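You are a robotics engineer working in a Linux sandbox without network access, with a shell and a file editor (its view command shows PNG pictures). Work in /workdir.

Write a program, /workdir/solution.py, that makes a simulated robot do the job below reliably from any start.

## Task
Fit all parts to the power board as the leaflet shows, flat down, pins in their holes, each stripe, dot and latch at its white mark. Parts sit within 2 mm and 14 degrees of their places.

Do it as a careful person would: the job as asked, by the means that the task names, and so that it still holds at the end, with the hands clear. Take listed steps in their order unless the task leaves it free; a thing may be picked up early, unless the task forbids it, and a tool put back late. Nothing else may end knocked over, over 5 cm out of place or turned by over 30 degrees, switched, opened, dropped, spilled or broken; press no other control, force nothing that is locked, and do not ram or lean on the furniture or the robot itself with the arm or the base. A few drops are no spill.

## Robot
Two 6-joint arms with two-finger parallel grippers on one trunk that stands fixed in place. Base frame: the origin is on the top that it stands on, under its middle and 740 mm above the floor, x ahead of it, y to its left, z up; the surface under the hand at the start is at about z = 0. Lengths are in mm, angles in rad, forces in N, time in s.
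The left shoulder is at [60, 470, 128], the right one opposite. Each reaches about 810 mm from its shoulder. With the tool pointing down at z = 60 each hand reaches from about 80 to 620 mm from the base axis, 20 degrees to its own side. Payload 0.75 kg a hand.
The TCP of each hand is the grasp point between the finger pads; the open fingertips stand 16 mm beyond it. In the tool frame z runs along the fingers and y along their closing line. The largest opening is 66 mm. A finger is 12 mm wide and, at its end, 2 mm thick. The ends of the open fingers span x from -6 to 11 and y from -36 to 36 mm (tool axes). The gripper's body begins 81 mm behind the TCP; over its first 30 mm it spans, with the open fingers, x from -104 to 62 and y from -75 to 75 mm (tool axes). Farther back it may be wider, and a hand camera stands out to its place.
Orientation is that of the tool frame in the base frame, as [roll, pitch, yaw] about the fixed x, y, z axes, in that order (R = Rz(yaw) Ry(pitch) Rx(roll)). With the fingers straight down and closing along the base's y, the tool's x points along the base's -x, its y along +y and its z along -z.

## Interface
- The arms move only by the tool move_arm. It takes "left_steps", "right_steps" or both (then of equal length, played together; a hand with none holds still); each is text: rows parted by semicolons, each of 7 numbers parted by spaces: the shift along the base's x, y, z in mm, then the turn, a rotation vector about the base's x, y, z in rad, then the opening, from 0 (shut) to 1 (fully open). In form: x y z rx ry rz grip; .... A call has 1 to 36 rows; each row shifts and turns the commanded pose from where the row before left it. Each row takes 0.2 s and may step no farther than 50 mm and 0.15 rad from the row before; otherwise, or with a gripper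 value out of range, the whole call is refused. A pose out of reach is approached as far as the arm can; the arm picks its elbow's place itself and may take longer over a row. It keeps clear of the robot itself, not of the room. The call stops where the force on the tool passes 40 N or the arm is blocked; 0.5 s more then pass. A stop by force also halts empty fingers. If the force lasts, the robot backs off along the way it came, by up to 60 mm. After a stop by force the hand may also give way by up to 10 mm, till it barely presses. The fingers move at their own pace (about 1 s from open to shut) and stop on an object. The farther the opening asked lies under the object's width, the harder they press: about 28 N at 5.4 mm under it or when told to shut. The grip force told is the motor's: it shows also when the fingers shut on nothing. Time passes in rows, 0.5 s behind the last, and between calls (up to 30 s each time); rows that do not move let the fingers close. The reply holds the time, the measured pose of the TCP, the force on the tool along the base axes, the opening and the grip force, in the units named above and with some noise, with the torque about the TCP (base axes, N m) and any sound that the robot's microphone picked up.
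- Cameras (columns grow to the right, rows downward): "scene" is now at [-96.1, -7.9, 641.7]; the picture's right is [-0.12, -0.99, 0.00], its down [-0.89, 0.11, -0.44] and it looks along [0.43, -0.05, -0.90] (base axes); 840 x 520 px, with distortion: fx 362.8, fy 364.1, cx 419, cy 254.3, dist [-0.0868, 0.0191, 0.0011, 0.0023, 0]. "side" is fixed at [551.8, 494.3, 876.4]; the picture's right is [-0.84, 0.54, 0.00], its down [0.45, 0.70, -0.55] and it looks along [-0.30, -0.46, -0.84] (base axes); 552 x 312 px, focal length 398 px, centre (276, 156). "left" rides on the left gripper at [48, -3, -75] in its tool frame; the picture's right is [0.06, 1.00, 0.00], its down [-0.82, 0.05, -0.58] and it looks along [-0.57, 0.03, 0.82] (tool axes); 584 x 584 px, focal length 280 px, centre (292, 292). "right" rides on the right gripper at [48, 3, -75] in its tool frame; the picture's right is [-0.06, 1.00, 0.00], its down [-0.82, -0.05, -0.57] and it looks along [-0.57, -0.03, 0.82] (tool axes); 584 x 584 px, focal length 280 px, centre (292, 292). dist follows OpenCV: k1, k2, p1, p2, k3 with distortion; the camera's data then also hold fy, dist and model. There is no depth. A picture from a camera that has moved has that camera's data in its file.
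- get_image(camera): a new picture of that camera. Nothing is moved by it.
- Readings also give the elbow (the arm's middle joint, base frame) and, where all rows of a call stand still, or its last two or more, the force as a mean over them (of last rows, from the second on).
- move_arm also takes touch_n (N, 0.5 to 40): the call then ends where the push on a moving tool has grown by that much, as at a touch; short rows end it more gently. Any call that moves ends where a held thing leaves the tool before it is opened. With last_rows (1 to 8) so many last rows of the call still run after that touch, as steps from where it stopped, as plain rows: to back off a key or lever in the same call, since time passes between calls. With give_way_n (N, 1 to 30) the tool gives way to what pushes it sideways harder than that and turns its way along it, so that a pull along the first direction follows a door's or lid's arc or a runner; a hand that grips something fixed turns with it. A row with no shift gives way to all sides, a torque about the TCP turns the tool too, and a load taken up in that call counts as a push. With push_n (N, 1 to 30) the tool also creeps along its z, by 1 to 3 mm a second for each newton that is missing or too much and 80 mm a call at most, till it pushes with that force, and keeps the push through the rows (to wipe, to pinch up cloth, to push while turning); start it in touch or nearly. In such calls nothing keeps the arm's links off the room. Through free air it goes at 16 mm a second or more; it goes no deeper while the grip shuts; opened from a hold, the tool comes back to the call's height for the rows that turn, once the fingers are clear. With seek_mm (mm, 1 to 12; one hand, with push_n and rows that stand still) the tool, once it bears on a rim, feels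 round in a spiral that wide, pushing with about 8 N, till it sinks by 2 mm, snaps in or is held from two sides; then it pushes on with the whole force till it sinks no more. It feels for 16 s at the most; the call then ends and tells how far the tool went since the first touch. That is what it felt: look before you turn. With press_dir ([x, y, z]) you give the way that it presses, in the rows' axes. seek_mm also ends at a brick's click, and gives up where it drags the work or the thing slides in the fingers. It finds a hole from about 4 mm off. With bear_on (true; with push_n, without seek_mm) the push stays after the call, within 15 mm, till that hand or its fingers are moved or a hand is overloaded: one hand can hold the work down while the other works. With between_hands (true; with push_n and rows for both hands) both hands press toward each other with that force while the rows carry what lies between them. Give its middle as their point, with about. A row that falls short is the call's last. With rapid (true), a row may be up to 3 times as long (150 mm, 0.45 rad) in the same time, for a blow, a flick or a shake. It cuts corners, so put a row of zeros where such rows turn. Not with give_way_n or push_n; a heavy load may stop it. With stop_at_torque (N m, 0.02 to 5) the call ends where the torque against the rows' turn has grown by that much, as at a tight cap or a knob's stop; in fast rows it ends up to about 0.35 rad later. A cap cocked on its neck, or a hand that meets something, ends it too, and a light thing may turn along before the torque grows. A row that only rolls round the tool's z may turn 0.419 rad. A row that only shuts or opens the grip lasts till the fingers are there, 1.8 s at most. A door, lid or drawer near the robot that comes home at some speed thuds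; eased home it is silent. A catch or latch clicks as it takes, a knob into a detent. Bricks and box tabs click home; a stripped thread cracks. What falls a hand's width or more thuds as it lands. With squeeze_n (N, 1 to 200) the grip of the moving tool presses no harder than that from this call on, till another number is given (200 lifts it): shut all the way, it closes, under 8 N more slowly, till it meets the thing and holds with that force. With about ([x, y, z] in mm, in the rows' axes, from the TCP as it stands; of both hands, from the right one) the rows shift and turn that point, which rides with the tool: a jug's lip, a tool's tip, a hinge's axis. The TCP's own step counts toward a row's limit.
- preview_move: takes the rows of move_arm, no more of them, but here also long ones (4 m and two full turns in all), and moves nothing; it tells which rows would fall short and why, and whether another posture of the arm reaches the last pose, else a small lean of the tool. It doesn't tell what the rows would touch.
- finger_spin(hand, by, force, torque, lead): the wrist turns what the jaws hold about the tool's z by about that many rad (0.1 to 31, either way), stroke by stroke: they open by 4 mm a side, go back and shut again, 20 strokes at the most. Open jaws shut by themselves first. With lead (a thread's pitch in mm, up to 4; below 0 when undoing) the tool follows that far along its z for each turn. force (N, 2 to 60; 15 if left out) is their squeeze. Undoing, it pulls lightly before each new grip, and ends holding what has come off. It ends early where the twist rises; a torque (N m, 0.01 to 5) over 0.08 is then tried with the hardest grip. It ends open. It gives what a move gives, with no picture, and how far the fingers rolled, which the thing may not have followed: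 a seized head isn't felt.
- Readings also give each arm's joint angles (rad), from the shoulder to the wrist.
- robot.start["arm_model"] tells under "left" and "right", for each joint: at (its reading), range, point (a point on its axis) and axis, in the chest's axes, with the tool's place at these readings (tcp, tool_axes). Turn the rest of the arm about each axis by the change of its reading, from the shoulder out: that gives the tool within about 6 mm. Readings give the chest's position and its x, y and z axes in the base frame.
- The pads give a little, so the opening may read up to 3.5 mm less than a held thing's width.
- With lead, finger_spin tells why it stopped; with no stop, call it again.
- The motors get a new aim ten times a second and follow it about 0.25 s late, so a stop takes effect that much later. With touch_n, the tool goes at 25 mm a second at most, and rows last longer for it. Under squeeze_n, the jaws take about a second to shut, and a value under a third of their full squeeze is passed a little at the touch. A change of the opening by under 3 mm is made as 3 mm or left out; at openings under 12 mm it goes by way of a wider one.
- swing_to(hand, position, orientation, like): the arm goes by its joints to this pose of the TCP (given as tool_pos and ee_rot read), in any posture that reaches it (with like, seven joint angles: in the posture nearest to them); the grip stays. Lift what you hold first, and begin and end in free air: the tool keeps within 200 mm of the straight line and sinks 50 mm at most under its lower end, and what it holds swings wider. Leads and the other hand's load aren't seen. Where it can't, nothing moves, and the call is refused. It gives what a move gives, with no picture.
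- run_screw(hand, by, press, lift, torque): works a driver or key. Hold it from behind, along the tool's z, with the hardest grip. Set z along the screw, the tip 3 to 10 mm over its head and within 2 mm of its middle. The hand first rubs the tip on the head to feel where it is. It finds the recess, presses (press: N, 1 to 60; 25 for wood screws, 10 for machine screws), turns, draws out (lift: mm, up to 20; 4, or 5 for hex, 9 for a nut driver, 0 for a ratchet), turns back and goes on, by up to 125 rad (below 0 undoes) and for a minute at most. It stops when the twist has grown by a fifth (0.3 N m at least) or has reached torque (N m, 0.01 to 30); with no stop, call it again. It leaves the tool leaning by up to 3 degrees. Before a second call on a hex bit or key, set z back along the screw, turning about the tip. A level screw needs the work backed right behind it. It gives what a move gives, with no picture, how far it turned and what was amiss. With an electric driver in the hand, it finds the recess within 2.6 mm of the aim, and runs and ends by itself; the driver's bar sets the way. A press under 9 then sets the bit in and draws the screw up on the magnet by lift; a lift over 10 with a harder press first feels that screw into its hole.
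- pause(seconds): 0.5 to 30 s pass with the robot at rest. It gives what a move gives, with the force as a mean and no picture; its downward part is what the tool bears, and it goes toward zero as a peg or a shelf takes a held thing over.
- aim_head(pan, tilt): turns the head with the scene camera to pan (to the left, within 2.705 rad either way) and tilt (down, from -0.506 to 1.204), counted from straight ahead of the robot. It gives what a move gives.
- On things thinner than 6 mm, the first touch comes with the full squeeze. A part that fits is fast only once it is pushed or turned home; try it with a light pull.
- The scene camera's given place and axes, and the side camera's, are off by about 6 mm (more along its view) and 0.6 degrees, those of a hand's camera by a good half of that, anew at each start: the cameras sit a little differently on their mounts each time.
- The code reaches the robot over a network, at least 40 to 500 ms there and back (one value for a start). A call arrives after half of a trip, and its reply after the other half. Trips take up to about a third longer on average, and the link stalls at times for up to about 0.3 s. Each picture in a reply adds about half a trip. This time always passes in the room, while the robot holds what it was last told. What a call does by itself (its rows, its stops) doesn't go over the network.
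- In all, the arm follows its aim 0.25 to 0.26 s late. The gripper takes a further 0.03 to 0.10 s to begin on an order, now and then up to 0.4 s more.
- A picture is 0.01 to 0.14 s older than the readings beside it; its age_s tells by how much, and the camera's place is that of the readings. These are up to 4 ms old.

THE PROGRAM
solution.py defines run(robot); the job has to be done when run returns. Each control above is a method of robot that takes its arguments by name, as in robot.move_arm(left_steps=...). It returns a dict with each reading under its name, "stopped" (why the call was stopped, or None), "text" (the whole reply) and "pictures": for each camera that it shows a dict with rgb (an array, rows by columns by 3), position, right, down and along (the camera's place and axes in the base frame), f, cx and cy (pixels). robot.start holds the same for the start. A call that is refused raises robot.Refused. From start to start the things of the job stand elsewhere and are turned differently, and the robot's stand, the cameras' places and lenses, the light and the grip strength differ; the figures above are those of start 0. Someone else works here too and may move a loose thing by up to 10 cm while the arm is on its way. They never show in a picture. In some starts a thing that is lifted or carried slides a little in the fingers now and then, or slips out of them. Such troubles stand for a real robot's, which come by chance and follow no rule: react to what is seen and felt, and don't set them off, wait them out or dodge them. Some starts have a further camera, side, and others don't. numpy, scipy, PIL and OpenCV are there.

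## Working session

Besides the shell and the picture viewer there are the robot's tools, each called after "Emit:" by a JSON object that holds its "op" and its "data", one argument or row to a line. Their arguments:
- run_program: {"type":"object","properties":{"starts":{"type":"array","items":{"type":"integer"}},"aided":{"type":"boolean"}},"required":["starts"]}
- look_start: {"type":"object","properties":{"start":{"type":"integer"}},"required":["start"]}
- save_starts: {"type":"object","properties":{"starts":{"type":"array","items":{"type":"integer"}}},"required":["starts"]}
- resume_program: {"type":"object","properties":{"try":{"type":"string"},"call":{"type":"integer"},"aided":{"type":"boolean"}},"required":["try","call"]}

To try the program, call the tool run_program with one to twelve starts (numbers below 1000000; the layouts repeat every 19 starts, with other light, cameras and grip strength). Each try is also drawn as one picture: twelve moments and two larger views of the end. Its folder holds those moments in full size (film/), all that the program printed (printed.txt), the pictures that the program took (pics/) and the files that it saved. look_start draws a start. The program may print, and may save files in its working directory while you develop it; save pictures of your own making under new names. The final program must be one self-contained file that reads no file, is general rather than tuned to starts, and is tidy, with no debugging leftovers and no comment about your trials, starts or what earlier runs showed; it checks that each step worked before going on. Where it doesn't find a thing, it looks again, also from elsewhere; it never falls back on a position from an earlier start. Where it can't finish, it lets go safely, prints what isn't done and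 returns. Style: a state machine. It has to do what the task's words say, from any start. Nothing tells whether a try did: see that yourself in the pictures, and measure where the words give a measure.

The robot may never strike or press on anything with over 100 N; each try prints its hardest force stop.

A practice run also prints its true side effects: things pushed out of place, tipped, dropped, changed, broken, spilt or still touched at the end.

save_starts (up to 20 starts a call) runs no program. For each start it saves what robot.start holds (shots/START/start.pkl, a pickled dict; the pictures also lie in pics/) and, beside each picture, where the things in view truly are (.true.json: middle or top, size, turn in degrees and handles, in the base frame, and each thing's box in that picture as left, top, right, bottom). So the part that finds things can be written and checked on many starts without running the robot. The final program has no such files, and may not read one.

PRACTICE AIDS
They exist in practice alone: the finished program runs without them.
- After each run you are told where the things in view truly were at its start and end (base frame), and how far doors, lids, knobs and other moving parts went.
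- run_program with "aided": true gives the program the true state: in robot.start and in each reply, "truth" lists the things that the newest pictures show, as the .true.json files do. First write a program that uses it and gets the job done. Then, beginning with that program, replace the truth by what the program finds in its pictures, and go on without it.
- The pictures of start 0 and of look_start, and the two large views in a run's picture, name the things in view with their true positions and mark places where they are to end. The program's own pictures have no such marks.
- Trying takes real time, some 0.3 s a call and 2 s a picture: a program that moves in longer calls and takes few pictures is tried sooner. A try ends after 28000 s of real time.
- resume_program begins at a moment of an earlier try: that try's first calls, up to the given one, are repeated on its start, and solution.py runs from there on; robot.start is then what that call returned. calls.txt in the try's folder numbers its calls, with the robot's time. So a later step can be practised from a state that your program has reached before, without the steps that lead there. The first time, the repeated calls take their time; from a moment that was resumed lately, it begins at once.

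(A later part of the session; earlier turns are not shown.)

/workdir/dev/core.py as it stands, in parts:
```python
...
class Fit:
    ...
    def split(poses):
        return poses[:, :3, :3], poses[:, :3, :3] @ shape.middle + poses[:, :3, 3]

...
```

```bash
cd /workdir; cat src/40_vision.py src/50_arm.py dev/xcommon.py dev/build.py dev/data.py
```

```text
# ---------------------------------------------------------------- finding a part's pose

FINGER_X, FINGER_TIP = 2.5, 16.0
EDGE_WORTH = 5.0  # of a millimetre of edge, against a square millimetre of colour


def finger(sign, opening, length=72.0):
    """The wedge of a finger in the tool frame."""
    rings = []
    for back in (0.0, length):
        half, inner, outer = 5.5 + 0.33 * back, opening / 2 + 0.07 * back, opening / 2 + 2 + 0.28 * back
        rings.append(np.array([(x, sign * y, FINGER_TIP - back) for x, y in
                               corners_of(FINGER_X - half, inner, FINGER_X + half, outer)]))
    return Solid(*rings, ['black'] * 4, ('black', 'black'))


def finger_mask(view, margin):
    """The pixels that the view's own hand may cover."""
    mask = np.zeros(view.rgb.shape[:2], np.uint8)
    if view.tool is not None:
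        for sign in (-1, 1):
            wedge = finger(sign, view.opening)
            root = wedge.high * [0.9, 1, 1] + [0, 0, -10]
            for corners in ((wedge.low, wedge.high), (wedge.high, root)):
                pixels = view.project(carry(view.tool, np.vstack(corners))).clip(-3000, 3000)
                cv2.fillConvexPoly(mask, cv2.convexHull(pixels.round().astype(np.int32)), 1)
        mask[int(0.93 * len(mask)):] = 1
    return cv2.dilate(mask, np.ones((2 * margin + 1,) * 2, np.uint8)) > 0


def head_on(facing):
    """A face's weight; at a flat angle it mirrors its surroundings and tells little."""
    return facing * (2 * facing).clip(0, 1)


class Patch:
    """The piece of a view round a part, and the odds of each of the part's colours in it."""

    def __init__(self, view, shape, centre, slack, floor=-10.0, held=False):
        self.view, self.shape, self.eye, self.floor = view, shape, view.pose[:3, 3], floor
        self.scale = view.f / ((centre - self.eye) @ view.pose[:3, 2])
        middle, inner = view.project(centre), (shape.radius + slack) * self.scale
        half = int(inner + 12 * self.scale)
        self.corner = np.round(middle).astype(int) - half
        pixels = (self.corner + np.mgrid[:2 * half + 1, :2 * half + 1][::-1].transpose(1, 2, 0)).astype(np.float32)
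        rgb = cv2.remap(view.rgb, pixels, None, cv2.INTER_NEAREST, borderMode=cv2.BORDER_REPLICATE) * view.gain
        covered = cv2.remap(finger_mask(view, 3).astype(np.uint8), pixels, None, cv2.INTER_NEAREST) > 0
        self.valid = (view.holds(pixels) & (~covered | held)).astype(np.float32)
        self.fingers = Blocker([finger(s, view.opening + 0.5) for s in (-1, 1)]) if held else None
        self.image = cv2.GaussianBlur(np.sqrt(rgb + 10).astype(np.float32), (0, 0), 0.6)
        rgb = cv2.GaussianBlur(rgb.astype(np.float32), (0, 0), 0.5)
        around = rgb[(np.linalg.norm(pixels - middle, axis=2) > inner) & (self.valid > 0)]
        other = (0.5 * tone_shares(around) + 0.3 * tone_shares(around[:, None] * [[0.8], [0.62], [0.45]])
                 + 0.2 * backdrop() + 4e-6)
        bins = tone_bins(rgb)
        self.odds = np.array([np.log((likelihood(colour)[bins] + 2e-6) / other[bins]).clip(-3, 3)
                              for colour in shape.colours], np.float32)
        self.any = self.odds.max(0) * self.valid
        self.odds = (0.7 * self.odds + 0.3 * self.any) * self.valid

    def pixels(self, points):
        return self.view.project(points) - self.corner

    def read(self, image, pixels):
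        return cv2.remap(image, np.atleast_3d(pixels).astype(np.float32), None, cv2.INTER_LINEAR)

    def clear(self, points):
        """Which points are in the picture and not behind the fingers that hold the part."""
        clear = self.read(self.valid, self.pixels(points)[None])[0] > 0.99
        if self.fingers:
            local, eye = carry(inv(self.view.tool), points), carry(inv(self.view.tool), self.eye)
            clear &= np.isinf(self.fingers.entries(local + 0.01 * (eye - local), eye - local))
        return clear

    def strokes(self):
        """How near each pixel is to an edge, for eight directions of the edge."""
        dx, dy = (cv2.Sobel(self.image, -1, k, 1 - k, ksize=1) for k in (1, 0))
        angles = np.arange(8) * np.pi / 8
        maps = np.array([np.linalg.norm(math.cos(a) * dy - math.sin(a) * dx, axis=2) for a in angles])
        maps = (maps - 0.7 * np.roll(maps, 4, 0)).clip(0, 1)
        kernel = np.ones((3, 3), np.uint8)
        return np.array([cv2.GaussianBlur(cv2.dilate(m, kernel), (0, 0), 0.5 * self.scale) - 0.3
                         for m in maps]) * self.valid

    def rough_scores(self, turns, middles):
        """How well the part's colours and edges fit, for many poses at once."""
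        shape, camera = self.shape, self.view.pose
        toward = np.einsum('nji,nj->ni', turns, self.eye - middles)
        toward /= np.linalg.norm(toward, axis=1, keepdims=True)
        free, edges, along, share = (s[np.argmax(toward @ shape.DIRECTIONS.T, axis=1)] for s in shape.sketches)
        R = (camera[:3, :3].T @ turns).astype(np.float32)
        origin = ((middles - turns @ shape.middle - self.eye) @ camera[:3, :3])[:, :, None].astype(np.float32)

        def cells(local):
            return (np.clip(local[:, k] / local[:, 2] * self.view.f + float(self.view.centre[k] - self.corner[k] + 0.5),
                            0, len(self.valid) - 1).astype(np.int32) for k in (0, 1))

        x, y = cells(R @ shape.dots[shape.few].T.astype(np.float32) + origin)
        shown = free * head_on(toward @ shape.normals[shape.few].T) * (shape.areas.sum() / len(shape.few))
        colours = (self.odds[shape.paint[shape.few], y, x] * shown).sum(1)
        local, along = R @ edges + origin, R @ along
        x, y = cells(local)
        along = along[:, :2] * local[:, 2:] - local[:, :2] * along[:, 2:]
        way = (np.arctan2(along[:, 1], along[:, 0]) * (8 / np.pi) + 16.5).astype(np.int32) % 8
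        return colours + EDGE_WORTH * share * self.strokes[way, y, x].sum(1)

    def features(self, T, reach):
        """The edges and pins that show at the pose T, and how strong such a line is across each."""
        points, along, weight, is_pin = self.shape.lines(carry(inv(T), self.eye))
        points = carry(T, points)
        pixels = self.pixels(points)
        along = self.pixels(points + along @ T[:3, :3].T) - pixels
        length = np.linalg.norm(along, axis=1) + 1e-6
        across = along[:, ::-1] * [1, -1] / length[:, None]
        weight = weight * np.maximum(length / self.scale, 0.5 * is_pin) * self.clear(points)
        weight[is_pin & (points[:, 2] < self.floor + 0.5)] = 0
        beside = max(2, round(2.4 * self.scale))
        steps = 0.5 * np.arange(-reach - beside, reach + beside + 1)
        profile = self.read(self.image, pixels[:, None] + steps[:, None] * across[:, None])
        count = 2 * reach + 1

        def shifted(by):
            return profile[:, beside + by:beside + by + count]

        edge = np.linalg.norm(shifted(2) - shifted(-2), axis=2)
        ridge = np.sqrt(((shifted(0) - shifted(beside)) * (shifted(0) - shifted(-beside))).sum(2).clip(0))
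        return points, across, weight, is_pin, np.where(is_pin[:, None], ridge, edge)

    def score(self, T):
        """How well colours, edges and pins fit at the pose T, and the area (mm2) that shows."""
        shape = self.shape
        dots = carry(T, shape.dots)
        shown = head_on(shape.seen(shape.dots, shape.normals, carry(inv(T), self.eye)))
        shown *= shape.areas * self.clear(dots)
        pixels = self.pixels(dots)[None]
        odds = np.array([self.read(odds, pixels)[0] for odds in self.odds])[shape.paint, np.arange(len(dots))]
        _, _, weight, is_pin, strength = self.features(T, 1)
        lines = np.minimum(strength.max(1) / np.where(is_pin, 1.2, 1.0), 1) - 0.4
        return shown @ odds + EDGE_WORTH * weight @ (lines * np.where(is_pin, 1.5, 1)), shown.sum()


def snap(patches, T, doubt=(5, 5, 5, 0.5, 0.5, 0.5), reaches=(2.0, 1.2, 0.8, 0.6)):
    """Pulls the pose T onto the edges and pins in the patches; doubt is in the part's own axes."""
    shape, x = patches[0].shape, np.zeros(6)
    start, back = T @ pose(p=shape.middle), pose(p=-shape.middle)
    for reach in reaches:
        A, b, w = [], [], []
        for patch in patches:
            steps = max(3, round(2 * reach * patch.scale))
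            points, across, weight, _, strength = patch.features(T, steps)
            offsets = np.arange(-steps, steps + 1)
            peaks = (strength[:, 1:-1] >= strength[:, :-2]) & (strength[:, 1:-1] > strength[:, 2:])
            merit = peaks * np.sqrt(strength[:, 1:-1]) * np.exp(-0.7 * (offsets[1:-1] / steps) ** 2)
            best, rows = merit.argmax(1) + 1, np.arange(len(points))
            before, top, after = (strength[rows, best + k] for k in (-1, 0, 1))
            found = offsets[best] + 0.5 * (before - after) / np.minimum(before - 2 * top + after, -1e-6)
            here, pixels = start @ small(x), patch.pixels(points)
            shifts = [np.broadcast_to(axis, points.shape) for axis in here[:3, :3].T]
            shifts += [np.cross(axis, points - here[:3, 3]) for axis in here[:3, :3].T]
            A.append(np.array([((patch.pixels(points + 1e-3 * s) - pixels) * across).sum(1) for s in shifts]).T
                     * 1e3 / patch.scale)
            b.append(0.5 * found.clip(-steps, steps) / patch.scale)
            w.append(weight * peaks.any(1) * np.minimum(top, 1.5) ** 2)
        A, b, w = np.vstack(A), np.concatenate(b), np.concatenate(w)
        stiff, step = 1 / np.square(doubt), np.zeros(6)
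        for width in (1.0, 0.6, 0.35, 0.25):
            trust = w / (1 + ((A @ step - b) / (width * reach)) ** 2) ** 2
            step = np.linalg.solve(A.T * trust @ A + np.diag(stiff), A.T * trust @ b - stiff * x)
        x += step
        T = start @ small(x) @ back
    return T


@dataclass
class Fit:
    pose: np.ndarray
    score: float
    quality: float  # the score for each mm2 that shows
    lead: float = 0.0  # over the best pose that is turned otherwise


def judge(patches, T):
    score, area = np.sum([patch.score(T) for patch in patches], axis=0)
    return Fit(T, score, score / max(area, 30))


def climb(patches, turns, middles, rounds, rng, tries=16):
    """Lets each of these poses wander to where the colours fit better."""
    rows = np.arange(len(turns))
    for shift, angle in rounds:
        spins = rng.normal(0, angle, (len(rows), tries, 3))
        shifts = rng.normal(0, shift, (len(rows), tries, 3))
        spins[:, :tries // 4 + 1], shifts[:, -tries // 4:], shifts[:, 0] = 0, 0, 0
        new_turns = Rotation.from_rotvec(spins.reshape(-1, 3)).as_matrix() @ np.repeat(turns, tries, 0)
        new_middles = (middles[:, None] + shifts).reshape(-1, 3)
        scores = sum(p.rough_scores(new_turns, new_middles) for p in patches)
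        best = rows * tries + scores.reshape(-1, tries).argmax(1)
        turns, middles, scores = new_turns[best], new_middles[best], scores[best]
    order = np.argsort(-scores)
    return turns[order], middles[order]


def turned_by(shape, A, B, spin=True):
    """The angle between two poses of a part, leaving out what makes no difference to it."""
    if shape.round and not spin:
        return math.acos(np.clip(A[:3, 2] @ B[:3, 2], -1, 1))
    return min(norm(turn_vector(A[:3, :3].T @ B[:3, :3] @ rz(a))) for a in (0, np.pi)[:1 + shape.two_way])


def middle_in(patches, centre, slack):
    """The point near centre round which the part's colours gather in all patches."""
    steps = np.arange(-slack, slack + 0.1, 1.5)
    grid = centre + np.stack(np.meshgrid(steps, steps, np.arange(-6, 6.1, 1.5)), -1).reshape(len(steps), -1, 3)
    votes = sum(p.read(cv2.GaussianBlur(p.any.clip(-1), (0, 0), 0.35 * p.shape.radius * p.scale), p.pixels(grid))
                for p in patches)
    return grid.reshape(-1, 3)[votes.argmax()]


def distinct(shape, turns, middles, keep):
    """The first of these poses that differ, as many as keep."""
    poses = []
    for R, middle in zip(turns, middles):
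        T = pose(R, middle - R @ shape.middle)
        if len(poses) < keep and all(turned_by(shape, T, other) > 0.35 or
                                     norm(middle - carry(other, shape.middle)) > 3.5 for other in poses):
            poses.append(T)
    return np.array(poses)


@functools.cache
def trial_turns(count):
    """Turns at random, and many with a face about level, as things come to rest."""
    rng = np.random.default_rng(0)
    level = Rotation.from_euler('z', rng.uniform(0, 7, (count, 1))) * Rotation.create_group('O')[np.arange(count) % 24]
    return np.r_[level.as_matrix(), Rotation.random(count, rng).as_matrix()]


def locate(views, shape, centre, slack, floor=-10.0, seed=0):
    """The pose of a part that lies within slack of centre, turned in any way."""
    rng = np.random.default_rng(seed)
    centre = middle_in([Patch(view, shape, centre, slack) for view in views], centre, slack)
    patches = [Patch(view, shape, centre, 4, floor) for view in views]
    size = max(1.0, shape.radius / 15)

    def split(poses):
        return poses[:, :3, :3], poses[:, :3, :3] @ shape.middle + poses[:, :3, 3]

    turns = trial_turns(int(800 * size ** 3))
    middles = centre + rng.normal(0, 4 * size - 3.3, (len(turns), 3))
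    order = np.argsort(-sum(p.rough_scores(turns, middles) for p in patches))[:int(70 * size ** 2)]
    found = climb(patches, turns[order], middles[order], [(1.5 * size, 0.15), (1.5, 0.12), (1, 0.1)], rng)
    starts, fits = distinct(shape, *found, 14), []
    for _ in range(4):
        found = climb(patches, *split(starts), [(1.2 * size, 0.12), (size, 0.08), (0.7, 0.06), (0.4, 0.04)], rng)
        news = [judge(patches, snap(patches, T)) for T in distinct(shape, *found, 4)]
        better = not fits or max(fit.score for fit in news) > 1.01 * fits[0].score
        fits = sorted(fits + news, key=lambda fit: -fit.score)
        if not better:
            break
        starts = np.array([fits[0].pose @ alike for alike in shape.look_alikes] * 2)
    fits += [judge(patches, fits[0].pose @ alike) for alike in shape.look_alikes]
    best = judge(patches, snap(patches, max(fits, key=lambda fit: fit.score).pose))
    rivals = [fit.score for fit in fits if turned_by(shape, fit.pose, best.pose, spin=False) > 0.6]
    best.lead = (best.score - max(rivals, default=0)) / len(views)
    return best


# ---------------------------------------------------------------- one arm

def twist_at(point, origin, axes):
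    """How a shift along, and a turn about, these axes at origin move a pose at point."""
    J = np.zeros((6, 6))
    J[:3, :3] = J[3:, 3:] = axes
    J[:3, 3:] = np.cross(axes.T, point - origin).T
    return J


class Arm:
    """An arm whose joint angles and poses are the true ones, as far as its calibration knows them."""
    PARK = np.array([0.1, -0.5, 1.7, 0, 1.7, 0])

    def __init__(self, robot, name):
        self.robot, self.name, self.side = robot, name, SIDES[name]
        self.errors = np.zeros(18)  # of its base (6), its joints' zeros (6) and its camera's mount (6)
        self.grip = 1.0
        self.take(robot.start)
        self.aim = self.read.copy()

    def take(self, reply):
        self.reply = reply
        self.read = self.near(inverse(self.side, tool_reading(reply, self.name)),
                              np.delete(reply[self.name + '_joint angles'], 2))
        self.opening = reply[self.name + '_opening']

    @staticmethod
    def near(q, like):
        return like + wrap(q - like)

    def tool_at(self, q):
        return small(self.errors[:6]) @ forward(self.side, q + self.errors[6:12])

    def joints_for(self, T):
        q = inverse(self.side, inv(small(self.errors[:6])) @ T)
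        return None if q is None else q - self.errors[6:12]

    @property
    def mount(self):
        return small(self.errors[12:]) @ camera_mount(self.side)

    @property
    def tool(self):
        return self.tool_at(self.read)

    def look(self):
        view = View(self.robot.get_image(camera=self.name)['pictures'][self.name])
        view.q = self.near(inverse(self.side, view.told @ inv(camera_mount(self.side))), self.read)
        self.read = view.q
        view.pose = self.tool @ self.mount
        return view

    def jacobian(self, q, point):
        """How each of the errors moves a pose at this point that rides on the hand."""
        q = q + self.errors[6:12]
        T, elbow, wrist = links(self.side, q)
        s, upper = -self.side, rz(-self.side * q[0])
        fore = upper @ ry(q[1] + q[2])
        axes = np.array([s * EZ, upper[:, 1], upper[:, 1], s * fore[:, 2],
                         (fore @ rz(s * q[3]))[:, 1], s * T[:3, 2]])
        pivots = np.array([shoulder(self.side)] * 2 + [elbow] + [wrist] * 3)
        return np.c_[twist_at(point, np.zeros(3), np.eye(3)), np.r_[np.cross(axes, point - pivots).T, axes.T],
                     twist_at(point, T[:3, 3], T[:3, :3])]

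    def swing(self, q):
        T = forward(self.side, q)
        self.take(self.robot.swing_to(hand=self.name, position=T[:3, 3].tolist(),
                                      orientation=Rotation.from_matrix(T[:3, :3]).as_euler('xyz').tolist(),
                                      like=np.insert(q, 2, 0).tolist()))
        self.aim = q.copy()

    def rows(self, start, end, stride):
        for count in itertools.count(1):
            poses = [forward(self.side, q) for q in np.linspace(start, end, count + 1)]
            steps = np.array([gap(b, a) for a, b in zip(poses, poses[1:])])
            if np.linalg.norm(steps[:, :3], axis=1).max() <= stride and \
                    np.linalg.norm(steps[:, 3:], axis=1).max() <= 0.14:
                return list(steps)

    def play(self, steps, **options):
        for first in range(0, len(steps), 36):
            text = '; '.join('%.3f %.3f %.3f %.6f %.6f %.6f %.4f' % (*step, self.grip)
                             for step in steps[first:first + 36])
            self.take(self.robot.move_arm(**{self.name + '_steps': text}, **options))
            if self.reply['stopped']:
                return False
        return True

    def follow(self, aims, stride=45.0, rest=0, **options):
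        steps = []
        for start, end in zip([self.aim] + list(aims), aims):
            steps += self.rows(start, end, stride)
        done = self.play(steps + [np.zeros(6)] * rest, **options)
        self.aim = np.array(aims[-1] if done else self.read)
        return done


def calibrate(arms, sightings, board):
    """Fits the arms' errors and the board's pose to the cameras' poses as the board showed them."""
    doubt = np.r_[[3] * 3, [0.006] * 3, [0.008, 0.02, 0.02, 0.06, 0.06, 0.06], [4] * 3, [0.008] * 3]
    weight = 1 / np.r_[np.tile(doubt, len(arms)), 100, 100, 1]
    noise, focus = np.repeat([0.15, 0.0006], 3), pose(p=(0, 0, 110))
    for damping in (100, 30, 10, 3, 2, 2):
        A, b, misses = [np.diag(weight)], [-weight * np.r_[np.ravel([a.errors for a in arms]), 0, 0, 0]], []
        for arm, q, camera in sightings:
            expected = arm.tool_at(q) @ arm.mount @ focus
            miss = gap(board @ camera @ focus, expected) / noise
            J, first = np.zeros((6, len(weight))), 18 * arms.index(arm)
            J[:, first:first + 18] = arm.jacobian(q, expected[:3, 3])
            J[:, -3:] = -twist_at(expected[:3, 3], board[:3, 3], np.eye(3))[:, [0, 1, 5]]
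            misses.append(norm(miss) / 6 ** 0.5)
            trust = 1 / math.hypot(1, misses[-1] / damping)
            A.append(trust * J / noise[:, None])
            b.append(trust * miss)
        x = np.linalg.lstsq(np.vstack(A), np.concatenate(b), rcond=None)[0]
        for k, arm in enumerate(arms):
            arm.errors = arm.errors + x[18 * k:18 * k + 18]
        board = moved(board, (x[-3], x[-2], 0), x[-1] * EZ)
    return board, np.array(misses)
import pickle, time
np.set_printoptions(precision=2,suppress=True,linewidth=190)
LOGF=None
def P(*a):
    global LOGF
    if LOGF is None: LOGF=open('out.txt','w')
    print(*a,file=LOGF,flush=True)
def extra(r): return [l for l in r['text'].split('\n') if l.split(':')[0] not in r and 'joints allow' not in l]
def look_pose(arm,target,dist,R):
    C=pose(R)@arm.mount
    return pose(R,np.array(target)-C[:3,2]*dist-C[:3,3])
BOX=np.array([[x,y,z,1] for x in(-104,62) for y in(-75,75) for z in(-81,-111)]+[[0,y,16,1] for y in(-36,36)],float)
def okq(arm,q,mx,low=70):
    if q is None or q[0]>1.3 or abs(q[3])>1.5 or q[4]<0.3 or (q<JOINT_MIN+.1).any() or (q>JOINT_MAX-.1).any(): return False
    T=arm.tool_at(q); p=BOX@T.T
    return not(p[:,2].min()<low or (p[:,0]-0.577*p[:,2]).max()>mx+150 or np.hypot(p[:,0],p[:,1]).min()<85)
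def setup(robot,names=('left',),n=8):
    arms={h:Arm(robot,h) for h in SIDES}
    for a in arms.values(): a.swing(a.PARK)
    pr=Print(); v=View(robot.get_image(camera='scene')['pictures']['scene'])
    sc,board,_=pr.search(v,pose(p=(310,0,24)),180,np.radians(np.arange(0,360,4)))
    rng=np.random.default_rng(1); S=[]; mx=310 if board[0,3]<335 else 360
    for h in names:
        a=arms[h]; k=0
        while k<n:
            yaw=(k/(n-1)-.5)*4-a.side*0.9; R=rz(yaw)@ry(rng.uniform(-0.7,0.7))@rx(rng.uniform(-.3,.3))@DOWN
            q=a.joints_for(look_pose(a,board[:3,3]+[rng.uniform(-60,50),rng.uniform(-80,80),0],rng.uniform(160,240),R))
            if not okq(a,q,mx) or (k and not all(okq(a,a.aim+(q-a.aim)*t,mx,55) for t in np.linspace(.1,1,10))): continue
            a.follow([q]); k+=1; v=a.look()
            sc,Bs,scale=pr.search(v,board,60,np.radians(np.arange(-9,10,3)),(0.88,0.94,1,1.06,1.13))
            c=v.pose[:3,3]; Bs[:3,3]=c+(Bs[:3,3]-c)/scale; v.pose=board@inv(Bs)@v.pose
            pts,pix=pr.register(v,board,(20,0.1))
            if len(pts)>25:
                S.append((a,v.q,inv(board)@v.pose)); board,m=calibrate(list(arms.values()),S,board)
        P(h,'calib',m,a.errors*np.repeat([1,1e3,57.3,57.3,1,1e3],3),board[:3,3],np.degrees(yaw_of(board)))
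        if len(names)>1: a.swing(a.PARK)
    return arms,pr,board
def save(name,v): cv2.imwrite(name+'.png',v.rgb[::-1,::-1,::-1])
WIDTH=np.array([8,50,35,14,18,10])*1e-3
def settle(a,T,tol=0.5,n=4,down=np.array([0,0,-1.]),tag=''):
    q=a.joints_for(T); d=np.where(a.joints_for(moved(T,down*5))-q>=0,1.,-1.)
    lag=getattr(a,'lag',np.array([0,.025,.009,0,0,0]))
    for k in range(n):
        aim=q-lag; back=a.joints_for(moved(T,-down*25))-q
        back=np.where(-d*back>WIDTH,back,-d*WIDTH)
        a.follow([aim+back,aim],stride=15,rest=1); r=a.tool; v=a.look()
        e=gap(a.tool,T); lag=a.read-aim
        P('   settle',tag,k,e*[1,1,1,1e3,1e3,1e3],'reading',gap(r,T)*[1,1,1,1e3,1e3,1e3],'lag',lag*1e3,d)
        if norm(e[:2])<tol and abs(e[2])<2*tol: break
    a.lag=lag
    return v
def line(a,shift,stride=10,**kw):
    n=int(np.ceil(norm(shift)/stride-1e-6)); q0=a.read; T=a.tool
    dq=a.joints_for(moved(T,shift))-q0
    return a.follow([a.aim+dq],stride=stride,**kw)
import glob,sys
def core(upto='99'):
    return ''.join(open(f).read() for f in sorted(glob.glob('/workdir/src/[0-9]*.py')) if f.split('/')[-1][:2]<=upto)
if __name__=='__main__':
    s=core()
    open('/workdir/dev/core.py','w').write(s)
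    if len(sys.argv)>1:
        if sys.argv[1]!='final': s+='\n\n'+open(sys.argv[1]).read()
        open('/workdir/solution.py','w').write(s)
    compile(s,'s','exec'); print(len(s.splitlines()),'lines')
from core import *
import pickle,time,json,glob,os,sys
sys.path.insert(0,'/workdir/tmp'); from mont import mont
np.set_printoptions(precision=2,suppress=True,linewidth=190)
class Fake:
    def __init__(s,st): s.start=st
def load007(s):
    f=f'/workdir/tmp/cal007_{s}.pkl'
    st=pickle.load(open(f'/workdir/shots/{s}/start.pkl','rb')); arms={h:Arm(Fake(st),h) for h in SIDES}
    L=pickle.load(open(f'/workdir/runs/007_start{s}/log.pkl','rb'))
    D=pickle.load(open('/workdir/tmp/reg.pkl','rb')); V=D['007',s]+D.get(('004',s),[])
    board=V[0]['B']; Bt=board.copy()
    S=[(arms[d['h']],inverse(SIDES[d['h']],d['told']@inv(camera_mount(SIDES[d['h']]))),inv(d['B'])@d['cam']) for d in V]
    board,m=calibrate(list(arms.values()),S,board)
    views=[]
    for i,e in enumerate(L):
        if e[0]!='pic': continue
        v=View(e[2]); v.tag=e[4]; v.name=e[1]; v.i=i; v.truth=e[5]
        if e[1] in SIDES:
            a=arms[e[1]]; v.q=inverse(a.side,v.told@inv(camera_mount(a.side))); v.tool=a.tool_at(v.q); v.pose=v.tool@a.mount; v.opening=e[3][e[1]+'_opening']
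        views.append(v)
    return arms,board,board@inv(Bt),views
def gains(views,board):
    rng=np.random.default_rng(0); brown=carry(board,np.c_[rng.uniform(-115,115,300),rng.uniform(-70,70,300),np.zeros(300)])
    for h in SIDES:
        A=[]
        for v in views:
            if v.tag=='calib' and v.name==h:
                u=v.project(brown); ok=v.holds(u)&(u[:,1]<240); A.append(v.rgb[u[ok,1].round().astype(int),u[ok,0].round().astype(int)])
        g=BOARD_BROWN/np.median(np.vstack(A),0)
        for v in views:
            if v.name==h: v.gain=g
def groups007(s):
    arms,board,W,views=load007(s); gains(views,board); G={}
    for v in views:
        if isinstance(v.tag,tuple): G.setdefault((v.tag[0],tuple(v.tag[1])),[]).append(v)
    return [(n.replace(' 2','').replace('bulk','bulk capacitor'),carry(W,p),V) for (n,p),V in G.items()]
def overlay(v,shape,T,size=200,half=None,text='',lines=True):
    c=carry(T,shape.middle); u=v.project(c); sc=v.f/((c-v.pose[:3,3])@v.pose[:3,2]); half=half or shape.radius+5
    k=size/(2*half*sc); M=np.array([[-k,0,size/2+k*u[0]],[0,-k,size/2+k*u[1]]])
    im=cv2.warpAffine(v.rgb[:,:,::-1],M,(size,size),flags=cv2.INTER_CUBIC); im=(255*np.clip(im*v.gain[::-1]/255.,0,1)**0.7).astype(np.uint8)
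    f=lambda p: np.round((v.project(carry(T,p))@M[:,:2].T+M[:,2])*16).astype(int)
    if lines:
        pts,_,w,pin=shape.lines(carry(inv(T),v.pose[:3,3]))
        for p,i in zip(f(pts),pin): cv2.circle(im,tuple(p),10,(0,0,255) if i else (255,0,255),-1,cv2.LINE_AA,4)
    cv2.putText(im,text,(2,11),0,.38,(0,255,255))
    return im
```

View /workdir/start0/pics/000_scene.png

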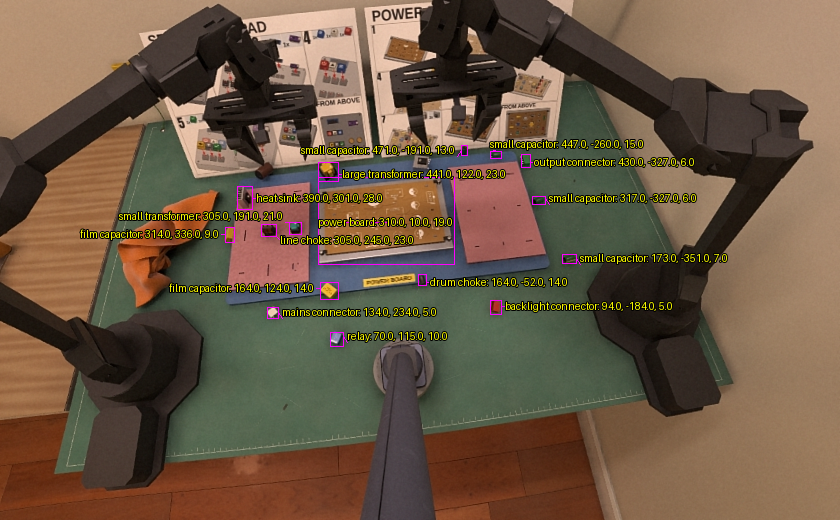

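```bash
cd /workdir; ls shots shots/0 shots/0/pics runs runs/007_start0 tmp | head -150; cat shots/0/pics/*scene*.true.json | head -60
```

```text
runs:
002_start2
003_start0
004_start0
004_start1
004_start17
005_start0
006_start0
007_start0
007_start1
007_start17
007_start8
008_start1
009_start1
009_start4
010_start1
010_start2
010_start3

runs/007_start0:
calls.txt
film
film.png
log.pkl
out.txt
pics
printed.txt
solution.py

shots:
0
1
10
11
12
13
14
15
16
17
18
2
3
4
5
6
7
8
9

shots/0:
pics
start.pkl

shots/0/pics:
000_left.json
000_left.png
000_left.true.json
000_right.json
000_right.png
000_right.true.json
000_scene.json
000_scene.png
000_scene.true.json
000_side.json
000_side.png
000_side.true.json

tmp:
a.png
b.png
c.png
c1.py
cols.pkl
crops.pkl
err0.py
err1.py
errdata.pkl
f1.py
f1.txt
f2.py
f3.py
f4.py
f5.py
f6.py
f7.py
f8.py
f9.py
fit0.png
fit1.png
fit17.png
fit8.png
fits.pkl
g1.py
g2.py
g3.py
holes.pkl
homs.pkl
homs2.pkl
hs.png
hs2.png
keep.pkl
keep.py
keep2.py
l1.py
lag.py
map0.py
map1.py
map2.py
mont.py
mosaic.png
o1.txt
rect.py
reg.pkl
sc0.png
sc12.png
sc16.png
sc4.png
sc8.png
sfm.py
t_board.py
t_cal.py
t_cal2.py
t_reg.py
tab.py
top.txt
v1.py
v2.py
z.png
{"time_s": 0.0, "things": [{"name": "power board", "centre": [310.0, 10.0, 19.0], "size": [268.0, 178.0, 21.0], "yaw": -90.0, "tilt": 0, "foot_top_z": [8.0, 29.0], "box": [318, 177, 454, 264]}, {"name": "mains connector", "centre": [134.0, 234.0, 5.0], "size": [16.0, 12.0, 18.0], "yaw": -56.0, "tilt": 70, "foot_top_z": [-4.0, 14.0], "box": [267, 307, 278, 318]}, {"name": "output connector", "centre": [430.0, -327.0, 6.0], "size": [26.0, 12.0, 18.0], "yaw": 178.0, "tilt": 90, "foot_top_z": [0.0, 12.0], "box": [521, 154, 530, 167]}, {"name": "backlight connector", "centre": [94.0, -184.0, 5.0], "size": [20.0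, 12.0, 18.0], "yaw": -18.0, "tilt": 70, "foot_top_z": [-4.0, 14.0], "box": [490, 300, 501, 314]}, {"name": "relay", "centre": [70.0, 115.0, 10.0], "size": [19.0, 16.0, 20.0], "yaw": -26.0, "tilt": 0, "foot_top_z": [0.0, 20.0], "box": [330, 332, 343, 346]}, {"name": "drum choke", "centre": [164.0, -52.0, 14.0], "size": [13.0, 13.0, 20.0], "yaw": -81.0, "tilt": 90, "foot_top_z": [7.0, 22.0], "box": [418, 274, 426, 285]}, {"name": "film capacitor", "centre": [164.0, 124.0, 14.0], "size": [26.0, 11.0, 24.0], "yaw": -134.0, "tilt": 90, "foot_top_z": [8.0, 19.0], "box": [320, 282, 338, 299]}, {"name": "film capacitor", "centre": [314.0, 336.0, 9.0], "size": [26.0, 11.0, 24.0], "yaw": -1.0, "tilt": 40, "foot_top_z": [-3.0, 22.0], "box": [225, 227, 234, 242]}, {"name": "line choke", "centre": [305.0, 245.0, 23.0], "size": [22.0, 17.0, 26.0], "yaw": -90.0, "tilt": 0, "foot_top_z": [10.0, 36.0], "box": [261, 224, 276, 236]}, {"name": "small transformer", "centre": [305.0, 191.0, 21.0], "size": [20.0, 20.0, 22.0], "yaw": 90.0, "tilt": 0, "foot_top_z": [10.0, 32.0], "box": [289, 222, 301, 234]}, {"name": "large transformer", "centre": [441.0, 122.0, 23.0], "size": [32.0, 30.0, 30.0], "yaw": 29.0, "tilt": 0, "foot_top_z": [8.0, 39.0], "box": [318, 162, 338, 181]}, {"name": "small capacitor", "centre": [173.0, -351.0, 7.0], "size": [13.0, 13.0, 26.0], "yaw": 9.0, "tilt": 90, "foot_top_z": [0.0, 13.0], "box": [562, 254, 576, 263]}, {"name": "small capacitor", "centre": [471.0, -191.0, 13.0], "size": [13.0, 13.0, 26.0], "yaw": 84.0, "tilt": 180, "foot_top_z": [0.0, 26.0], "box": [461, 145, 467, 155]}, {"name": "small capacitor", "centre": [447.0, -260.0, 15.0], "size": [13.0, 13.0, 26.0], "yaw": 3.0, "tilt": 90, "foot_top_z": [5.0, 24.0], "box": [490, 151, 501, 158]}, {"name": "small capacitor",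 "centre": [317.0, -327.0, 6.0], "size": [13.0, 13.0, 26.0], "yaw": -163.0, "tilt": 90, "foot_top_z": [-3.0, 15.0], "box": [532, 196, 545, 204]}, {"name": "heat sink", "centre": [390.0, 301.0, 28.0], "size": [34.0, 17.0, 37.0], "yaw": 0.0, "tilt": 0, "foot_top_z": [10.0, 46.0], "box": [237, 186, 252, 209]}]}
```

```bash
cd /workdir; cat tmp/mont.py; cat tmp/f1.py; cat dev/x2.py
```

```text
import sys,cv2,numpy as np
def mont(files,out,cols=3,rot=True,scale=1.0,crop=None):
    ims=[]
    for f in files:
        im=cv2.imread(f) if isinstance(f,str) else f
        if crop: im=im[crop[1]:crop[3],crop[0]:crop[2]]
        if rot: im=im[::-1,::-1]
        im=cv2.resize(im,None,fx=scale,fy=scale,interpolation=cv2.INTER_CUBIC)
        if isinstance(f,str): cv2.putText(im,f.split('/')[-1][:-4],(3,14),0,0.45,(0,255,255),1)
        ims.append(im)
    h=max(i.shape[0] for i in ims); w=max(i.shape[1] for i in ims)
    ims=[cv2.copyMakeBorder(i,0,h-i.shape[0],0,w-i.shape[1],0) for i in ims]
    while len(ims)%cols: ims.append(np.zeros_like(ims[0]))
    cv2.imwrite(out,np.vstack([np.hstack(ims[i:i+cols]) for i in range(0,len(ims),cols)]))
if __name__=='__main__':
    import argparse
    a=argparse.ArgumentParser(); a.add_argument('files',nargs='+'); a.add_argument('-o',default='/workdir/tmp/a.png'); a.add_argument('-c',type=int,default=3); a.add_argument('-n',action='store_true'); a.add_argument('-s',type=float,default=1); a.add_argument('--crop',default=None)
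    a=a.parse_args(); mont(a.files,a.o,a.c,not a.n,a.s,[int(v) for v in a.crop.split(',')] if a.crop else None)
from data import *
t=time.time(); SH=make_shapes(); print('shapes',time.time()-t)
out=[]
for s in (1,8,17,0):
    ims=[]
    for kind,c,V in groups007(s):
        if len(sys.argv)>1 and not any(kind.startswith(a) for a in sys.argv[1:]): continue
        sh=SH[kind]; t=time.time()
        V=[v for v in V if v.holds(v.project(c),20)]
        f=locate(V,sh,c,24 if kind in('heat sink','bulk capacitor') else 8); T=f.pose
        print(s,kind[:12],len(V),'q %.2f lead %.0f'%(f.quality,f.lead),(carry(T,sh.middle-[0,0,2])-c).round(1),'tilt %.1f'%np.degrees(np.arccos(T[2,2])),'low %.1f'%carry(T,sh.hull)[:,2].min(),'%.1fs'%(time.time()-t))
        out.append((s,kind,T,f.quality))
        ims+=[overlay(v,sh,T,text=f'{kind[:9]} {f.quality:.1f}') for v in V]+[np.zeros((200,200,3),np.uint8)]*(4-len(V))
    mont(ims,f'../tmp/fit{s}.png',8,rot=False)
if len(sys.argv)==1: pickle.dump(out,open('../tmp/fits.pkl','wb'))
exec(open('/workdir/dev/xcommon.py').read())
import os
def tr(*rows): return [np.r_[r,0,0,0] for r in rows]
def free(robot):
    a=Arm(robot,'left'); b=Arm(robot,'right'); b.swing(b.PARK)
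    T=pose(DOWN,(350,60,110)); q=a.joints_for(T); a.swing(q)
    S=[1,1,1,1e3,1e3,1e3]
    def rep(tag):
        a.look(); P(tag,gap(a.tool,T)*S,(a.read-q)*1e3,a.reply['time_s'])
    d=np.where(a.joints_for(moved(T,(0,0,-5)))-q>=0,1.,-1.); back=a.joints_for(moved(T,(0,0,25)))-q; P(back*1e3); back=np.where(-d*back>WIDTH,back,-d*WIDTH)
    for k in range(5): a.follow([q+back,q],stride=15,rest=1); rep('fast')
    a.swing(q)
    for k in range(5): a.follow([q+back]+[q+back*t for t in (.6,.35,.25,.18,.12,.07,.03,0)],stride=15,rest=1); rep('slow')
    a.swing(q)
    for k in range(5): a.play(tr((0,0,12.5),(0,0,12.5),(0,0,-12.5),(0,0,-12.5),(0,0,0))); rep('trans fast')
    slow=tr((0,0,12.5),(0,0,12.5),(0,0,-10),(0,0,-6),(0,0,-3),(0,0,-2),(0,0,-1.5),(0,0,-1.5),(0,0,-1),(0,0,0))
    for k in range(5): a.play(slow); rep('trans slow')
    for k in range(4): a.swing(q+back); a.swing(q); rep('swing')
    for k in range(6): a.play(tr((0.4,0,0))+slow); rep('x+0.4')
    for k in range(6): a.play(tr((0,0.4,0))+slow); rep('y+0.4')
    a.swing(q); a.play(slow); rep('reset')
    for k in range(6): a.play([np.r_[0,0,0,0,0,0.002]]+slow); rep('rz+2')
    for k in range(6): a.play([np.r_[0,0,0,0.002,0,0]]+slow); rep('rx+2')
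    a.swing(q); a.play(slow); rep('reset')
    for k in range(8): a.play(tr((0,0,-1),(0,0,0))); rep('z-1')
    for k in range(5): a.play([np.r_[0,0,-1,1e-5,1e-5,1e-5],np.zeros(6)]); rep('z-1 r')
    out=[]
    for n,(p,R,g) in enumerate([((200,130,300),DOWN,1),((200,130,300),rz(-1.57)@DOWN,1),((200,130,300),rz(-1.57)@DOWN,0),((200,130,300),rz(-3.14)@DOWN,0),
            ((200,60,330),rx(-1.2)@DOWN,1),((200,60,330),rx(-1.2)@rz(-1.57)@DOWN,1),((200,60,330),rx(-1.2)@rz(-1.57)@DOWN,0),((200,60,330),rx(-1.2)@rz(-3.14)@DOWN,1),((200,60,330),rx(-1.2)@rz(1.57)@DOWN,1),
            ((200,60,330),rx(-1.2)@rz(-0.8)@DOWN,1),((200,60,330),rx(-1.2)@rz(0.8)@DOWN,1)]):
        q=a.joints_for(pose(R,p))
        if q is None or q[0]>1.33 or (q<JOINT_MIN).any() or (q>JOINT_MAX).any(): P('skip',n,q); continue
        try: a.swing(q)
        except robot.Refused as e: P(e); continue
        a.grip=g; a.play([np.zeros(6)])
        out.append((robot.get_image(camera='scene')['pictures']['scene'],a.tool,g))
    pickle.dump(out,open('grip.pkl','wb'))
def run(robot):
    if os.getcwd().endswith('start4'): return free(robot)
    trt=robot.start['truth']; bt=[t for t in trt if t['name']=='power board'][0]
    arms,pr,board=setup(robot,n=6); a=arms['left']
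    W=board@inv(pose(rz(np.radians(bt['yaw'])),(*bt['centre'][:2],24)))
    t=[t for t in trt if t['name']=='film capacitor' and t['tilt']==0][0]
    part=W@pose(rz(np.radians(t['yaw'])),(*t['centre'][:2],14))
    G=pose(DOWN,(0,0,22))
    a.grip=0.45
    a.follow([a.joints_for(moved(part@G,(0,0,90)))])
    v=settle(a,moved(part@G,(0,0,25)),tag='hover',n=2)
    line(a,np.array([0,0,-25.])); a.grip=0; a.play([np.zeros(6)]); v=a.look()
    g=inv(part)@a.tool; hold=inv(pose(DOWN,(g[0,3],0,g[2,3])))
    line(a,np.array([0,0,90.]),30)
    goal=lambda: board@PLACES[6].pose@pose(rz(np.pi))
    def rep(tag):
        nonlocal board
        r=a.reply; v=a.look(); c=v.pose.copy(); pts,pix=pr.register(v,board,(3,0.02)); rel=inv(goal())@v.pose@inv(a.mount)@hold
        B=c@inv(v.pose)@board
        P(tag,rel[:3,3],turn_vector(rel[:3,:3])*1e3,len(pts),'board',gap(B@PLACES[6].pose,board@PLACES[6].pose)[[0,1,5]]*[1,1,1e3],'F',r['left_wrist_force'],r['time_s'],r['stopped'],extra(r),'lag',(a.read-a.aim)*1e3)
        return v,B
    for k,(off,kw) in enumerate([((1.8,0),dict(push_n=8,seek_mm=3)),((0,1.8),dict(push_n=8,seek_mm=3)),((-2,-2),dict(push_n=8,seek_mm=4)),((0,-1.8),dict(push_n=3,seek_mm=3)),((-1.8,0),dict(push_n=3,seek_mm=3)),
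            ((0,0),dict(push_n=3)),((2.5,0),dict(push_n=3)),((2.5,0),dict(touch_n=4)),((0,0),dict(push_n=8,seek_mm=2))]):
        a.swing(a.joints_for(moved(goal()@inv(hold),(0,0,60))))
        T=moved(goal()@pose(p=(*off,0))@inv(hold),(0,0,8))
        v=settle(a,T,n=2,tag=str(off)); v,B=rep('hover %s %s'%(off,kw))
        if 'touch_n' in kw:
            a.play(tr(*[(0,0,-1)]*12),**kw); rep('   touched'); a.play(tr((0,0,0))); rep('   rest')
        else:
            a.play(tr((0,0,0),(0,0,0)),**kw); rep('   after'); a.play(tr((0,0,0))); v,B=rep('   rest'); save('d%d'%k,v)
        if k==8: break
        a.play(tr(*[(0,0,8)]*5)); v,B=rep('   up')
        board=pose(rz(yaw_of(B)),(*B[:2,3],24))
    a.grip=0.35; a.play([np.zeros(6)]); a.play(tr(*[(0,0,12)]*5)); save('end',a.look())
    a.swing(a.PARK)
```

```bash
cd /workdir; python3 - <<'E'
import json,glob
for s in range(19):
    th={}
    for f in glob.glob(f'shots/{s}/pics/*.true.json'):
        for t in json.load(open(f))['things']: th[(t['name'],tuple(t['centre']))]=t
    b=[t for t in th.values() if t['name']=='power board'][0]
    print(s,'board',b['centre'][:2],b['yaw'],' | '.join('%s %d,%d,%d t%d'%(''.join(w[:3] for w in t['name'].split()),*t['centre'],t['tilt']) for t in th.values() if t['name']!='power board'))
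E
```

```text
0 board [310.0, 10.0] -90.0 maicon 134,234,5 t70 | outcon 430,-327,6 t90 | baccon 94,-184,5 t70 | rel 70,115,10 t0 | drucho 164,-52,14 t90 | filcap 164,124,14 t90 | filcap 314,336,9 t40 | lincho 305,245,23 t0 | smatra 305,191,21 t0 | lartra 441,122,23 t0 | smacap 173,-351,7 t90 | smacap 471,-191,13 t180 | smacap 447,-260,15 t90 | smacap 317,-327,6 t90 | heasin 390,301,28 t0
1 board [360.0, -40.0] -90.0 maicon 185,190,5 t70 | outcon 441,-329,18 t0 | baccon 261,-451,5 t70 | rel 173,120,10 t0 | drucho 240,-36,15 t90 | filcap 202,41,10 t65 | filcap 355,249,22 t0 | lincho 355,195,23 t0 | smatra 326,138,21 t0 | lartra 490,138,24 t3 | smacap 152,-369,7 t90 | smacap 499,-116,14 t90 | smacap 471,-369,8 t97 | smacap 515,-325,12 t120 | heasin 484,244,27 t5
2 board [360.0, 10.0] -90.0 maicon 204,296,8 t17 | outcon 318,-269,19 t0 | baccon 188,-274,5 t70 | rel 270,191,20 t0 | drucho 218,148,14 t90 | filcap 240,16,14 t90 | filcap 355,299,22 t0 | lincho 355,245,23 t0 | smatra 388,197,21 t1 | lartra 488,194,24 t3 | smacap 209,-346,7 t90 | smacap 321,-178,23 t0 | smacap 355,-225,22 t0 | smacap 506,-316,13 t4 | heasin 466,361,9 t90
3 board [310.0, 10.0] -90.0 maicon 196,336,8 t105 | outcon 312,-328,6 t90 | baccon 188,-410,5 t70 | rel 180,195,20 t0 | drucho 180,36,14 t90 | filcap 154,338,10 t90 | filcap 343,260,20 t90 | lincho 305,245,23 t0 | smatra 438,-69,19 t0 | lartra 438,42,23 t0 | smacap 94,-193,7 t90 | smacap 357,-175,23 t0 | smacap 443,-291,14 t90 | smacap 364,-284,23 t0 | heasin 314,364,9 t90
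4 board [360.0, -40.0] -90.0 maicon 252,295,6 t90 | outcon 498,-323,13 t70 | baccon 299,-399,5 t70 | rel 121,151,10 t0 | drucho 195,-227,7 t90 | filcap 219,73,14 t90 | filcap 355,249,22 t0 | lincho 355,195,23 t0 | smatra 484,-28,19 t0 | lartra 517,178,20 t59 | smacap 150,-301,7 t90 | smacap 520,37,6 t90 | smacap 355,-275,22 t0 | smacap 343,-431,7 t90 | heasin 410,308,9 t90
5 board [360.0, -40.0] -90.0 maicon 223,183,14 t90 | outcon 492,-270,13 t70 | baccon 196,-355,5 t70 | rel 204,307,8 t90 | drucho 238,-181,14 t90 | filcap 227,-42,14 t90 | filcap 355,249,22 t0 | lincho 353,301,11 t90 | smatra 355,141,21 t0 | lartra 482,149,25 t0 | smacap 155,-273,7 t90 | smacap 482,-203,17 t68 | smacap 524,-319,6 t90 | smacap 398,-323,23 t0 | heasin 445,320,9 t90
6 board [360.0, -40.0] -90.0 maicon 245,66,13 t70 | outcon 488,-375,5 t70 | baccon 230,-267,18 t10 | rel 227,115,18 t0 | drucho 225,-124,14 t90 | filcap 161,87,6 t90 | filcap 468,286,13 t61 | lincho 355,195,23 t0 | smatra 458,145,21 t0 | lartra 484,68,23 t0 | smacap 234,-371,6 t90 | smacap 355,-221,22 t0 | smacap 481,-333,17 t65 | smacap 414,-336,23 t0 | heasin 362,285,16 t32
7 board [310.0, 10.0] -90.0 maicon 142,327,6 t90 | outcon 429,-329,6 t90 | baccon 203,-342,5 t70 | rel 169,73,18 t0 | drucho 126,14,7 t90 | filcap 156,-61,12 t94 | filcap 460,281,14 t90 | lincho 305,245,23 t0 | smatra 366,172,21 t0 | lartra 432,194,25 t0 | smacap 133,-244,7 t90 | smacap 420,130,15 t90 | smacap 393,-321,7 t90 | smacap 468,-237,6 t90 | heasin 390,301,28 t0
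8 board [253.0, -42.0] -159.0 maicon 155,126,7 t96 | outcon 324,-379,6 t90 | baccon 222,-409,5 t70 | rel 50,79,10 t0 | drucho 145,-220,6 t90 | filcap 153,273,11 t90 | filcap 390,301,12 t180 | lincho 470,259,12 t61 | smatra 453,128,19 t0 | lartra 390,141,25 t0 | smacap 94,-291,7 t90 | smacap 451,-16,14 t90 | smacap 281,-366,11 t35 | smacap 470,-323,10 t76 | heasin 354,306,9 t90
9 board [310.0, 10.0] -90.0 maicon 202,356,9 t180 | outcon 471,-290,9 t180 | baccon 125,-336,5 t70 | rel 98,258,10 t0 | drucho 82,-107,7 t90 | filcap 165,16,14 t90 | filcap 305,299,22 t0 | lincho 305,245,23 t0 | smatra 305,191,21 t0 | lartra 437,181,25 t0 | smacap 228,-327,6 t90 | smacap 421,-76,14 t90 | smacap 305,-225,22 t0 | smacap 268,-315,12 t16 | heasin 390,302,28 t0
10 board [310.0, 10.0] -90.0 maicon 130,87,6 t90 | outcon 447,-238,13 t70 | baccon 172,-242,14 t90 | rel 143,239,10 t90 | drucho 207,-38,14 t90 | filcap 108,-12,6 t90 | filcap 450,291,14 t90 | lincho 305,245,23 t0 | smatra 427,68,19 t0 | lartra 390,191,25 t0 | smacap 253,-387,7 t90 | smacap 443,-67,14 t90 | smacap 342,-269,23 t0 | smacap 381,-270,23 t0 | heasin 404,358,9 t90
11 board [360.0, -40.0] -90.0 maicon 118,158,5 t70 | outcon 499,-310,13 t70 | baccon 293,-415,5 t70 | rel 197,209,10 t90 | drucho 157,-165,7 t90 | filcap 194,168,9 t80 | filcap 309,272,20 t90 | lincho 355,195,23 t0 | smatra 429,137,21 t0 | lartra 517,24,20 t61 | smacap 227,-265,17 t68 | smacap 474,-173,14 t90 | smacap 318,-333,23 t0 | smacap 483,-388,7 t90 | heasin 440,251,28 t0
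12 board [360.0, -40.0] -90.0 maicon 158,118,5 t70 | outcon 485,-382,13 t90 | baccon 194,-311,9 t180 | rel 247,42,18 t0 | drucho 219,-242,14 t90 | filcap 164,177,6 t90 | filcap 510,220,14 t90 | lincho 298,301,8 t91 | smatra 520,33,11 t95 | lartra 477,140,25 t0 | smacap 267,-410,7 t90 | smacap 465,-107,14 t90 | smacap 360,-369,8 t95 | smacap 526,-316,7 t90 | heasin 401,310,9 t90
13 board [360.0, -40.0] -90.0 maicon 218,197,13 t70 | outcon 486,-383,6 t90 | baccon 299,-404,5 t70 | rel 177,80,10 t0 | drucho 173,-188,7 t90 | filcap 203,281,11 t119 | filcap 319,300,12 t180 | lincho 355,195,23 t0 | smatra 483,152,20 t5 | lartra 491,89,23 t0 | smacap 222,-418,7 t90 | smacap 401,-207,23 t0 | smacap 322,-275,23 t0 | smacap 499,-259,14 t90 | heasin 438,304,9 t90
14 board [360.0, -40.0] -90.0 maicon 200,254,8 t90 | outcon 491,-369,5 t70 | baccon 273,-425,5 t70 | rel 223,-3,18 t0 | drucho 230,-120,14 t90 | filcap 240,-56,14 t90 | filcap 473,285,13 t90 | lincho 421,195,23 t0 | smatra 483,42,19 t0 | lartra 440,141,25 t0 | smacap 188,-347,6 t90 | smacap 413,-226,23 t0 | smacap 369,-323,23 t0 | smacap 441,-383,7 t90 | heasin 440,252,28 t0
15 board [310.0, 10.0] -90.0 maicon 115,285,5 t70 | outcon 446,-217,13 t70 | baccon 230,-366,5 t70 | rel 82,136,10 t0 | drucho 173,-105,14 t90 | filcap 212,344,10 t90 | filcap 428,348,12 t180 | lincho 350,359,8 t91 | smatra 448,52,19 t0 | lartra 435,134,23 t0 | smacap 152,-309,6 t90 | smacap 473,97,6 t90 | smacap 369,-333,7 t90 | smacap 270,-283,23 t0 | heasin 459,256,17 t90
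16 board [360.0, -40.0] -90.0 maicon 239,139,19 t0 | outcon 490,-335,13 t70 | baccon 303,-400,5 t70 | rel 151,76,10 t0 | drucho 198,41,6 t90 | filcap 243,-94,14 t90 | filcap 355,249,22 t0 | lincho 362,305,8 t91 | smatra 478,-32,19 t0 | lartra 479,-94,23 t0 | smacap 180,-265,7 t90 | smacap 355,-221,22 t0 | smacap 436,-376,7 t90 | smacap 519,-277,8 t96 | heasin 440,251,28 t0
17 board [265.0, 16.0] -22.0 maicon 236,186,19 t0 | outcon 334,-316,7 t95 | baccon 175,-341,5 t70 | rel 117,216,10 t0 | drucho 220,-171,20 t0 | filcap 176,286,14 t93 | filcap 305,299,22 t0 | lincho 305,245,23 t0 | smatra 470,73,10 t80 | lartra 390,191,25 t0 | smacap 168,-270,14 t90 | smacap 305,-171,22 t0 | smacap 388,-224,23 t0 | smacap 255,-270,23 t0 | heasin 456,306,17 t90
18 board [310.0, 10.0] -90.0 maicon 221,299,18 t0 | outcon 453,-226,13 t70 | baccon 60,-253,5 t70 | rel 194,150,18 t0 | drucho 199,40,15 t90 | filcap 98,212,6 t90 | filcap 446,255,14 t90 | lincho 305,245,23 t0 | smatra 471,39,13 t89 | lartra 446,209,23 t0 | smacap 91,-216,7 t90 | smacap 474,-183,7 t90 | smacap 442,-292,14 t90 | smacap 278,-325,6 t90 | heasin 463,318,16 t116
```

```bash
cd /workdir; ls runs/007_start8/pics | head -20; ls runs/007_start8/pics | wc -l; python3 tmp/mont.py -n -c 2 -o tmp/a.png runs/007_start8/pics/001_scene.png runs/007_start17/pics/001_scene.png runs/007_start1/pics/001_scene.png runs/007_start0/pics/001_scene.png 2>&1 | tail -1; ls runs/007_start8/pics/*scene*
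```

```text
000_left.json
000_left.png
000_right.json
000_right.png
000_scene.json
000_scene.png
000_side.json
000_side.png
004_scene.json
004_scene.png
007_left.json
007_left.png
009_left.json
009_left.png
011_left.json
011_left.png
014_left.json
014_left.png
016_left.json
016_left.png
178

runs/007_start8/pics/000_scene.json
runs/007_start8/pics/000_scene.png
runs/007_start8/pics/004_scene.json
runs/007_start8/pics/004_scene.png
```

```bash
cd /workdir; python3 tmp/mont.py -n -c 2 -o tmp/a.png runs/007_start8/pics/004_scene.png runs/007_start17/pics/004_scene.png runs/007_start1/pics/004_scene.png runs/007_start0/pics/004_scene.png
```

```text
(no output)
```

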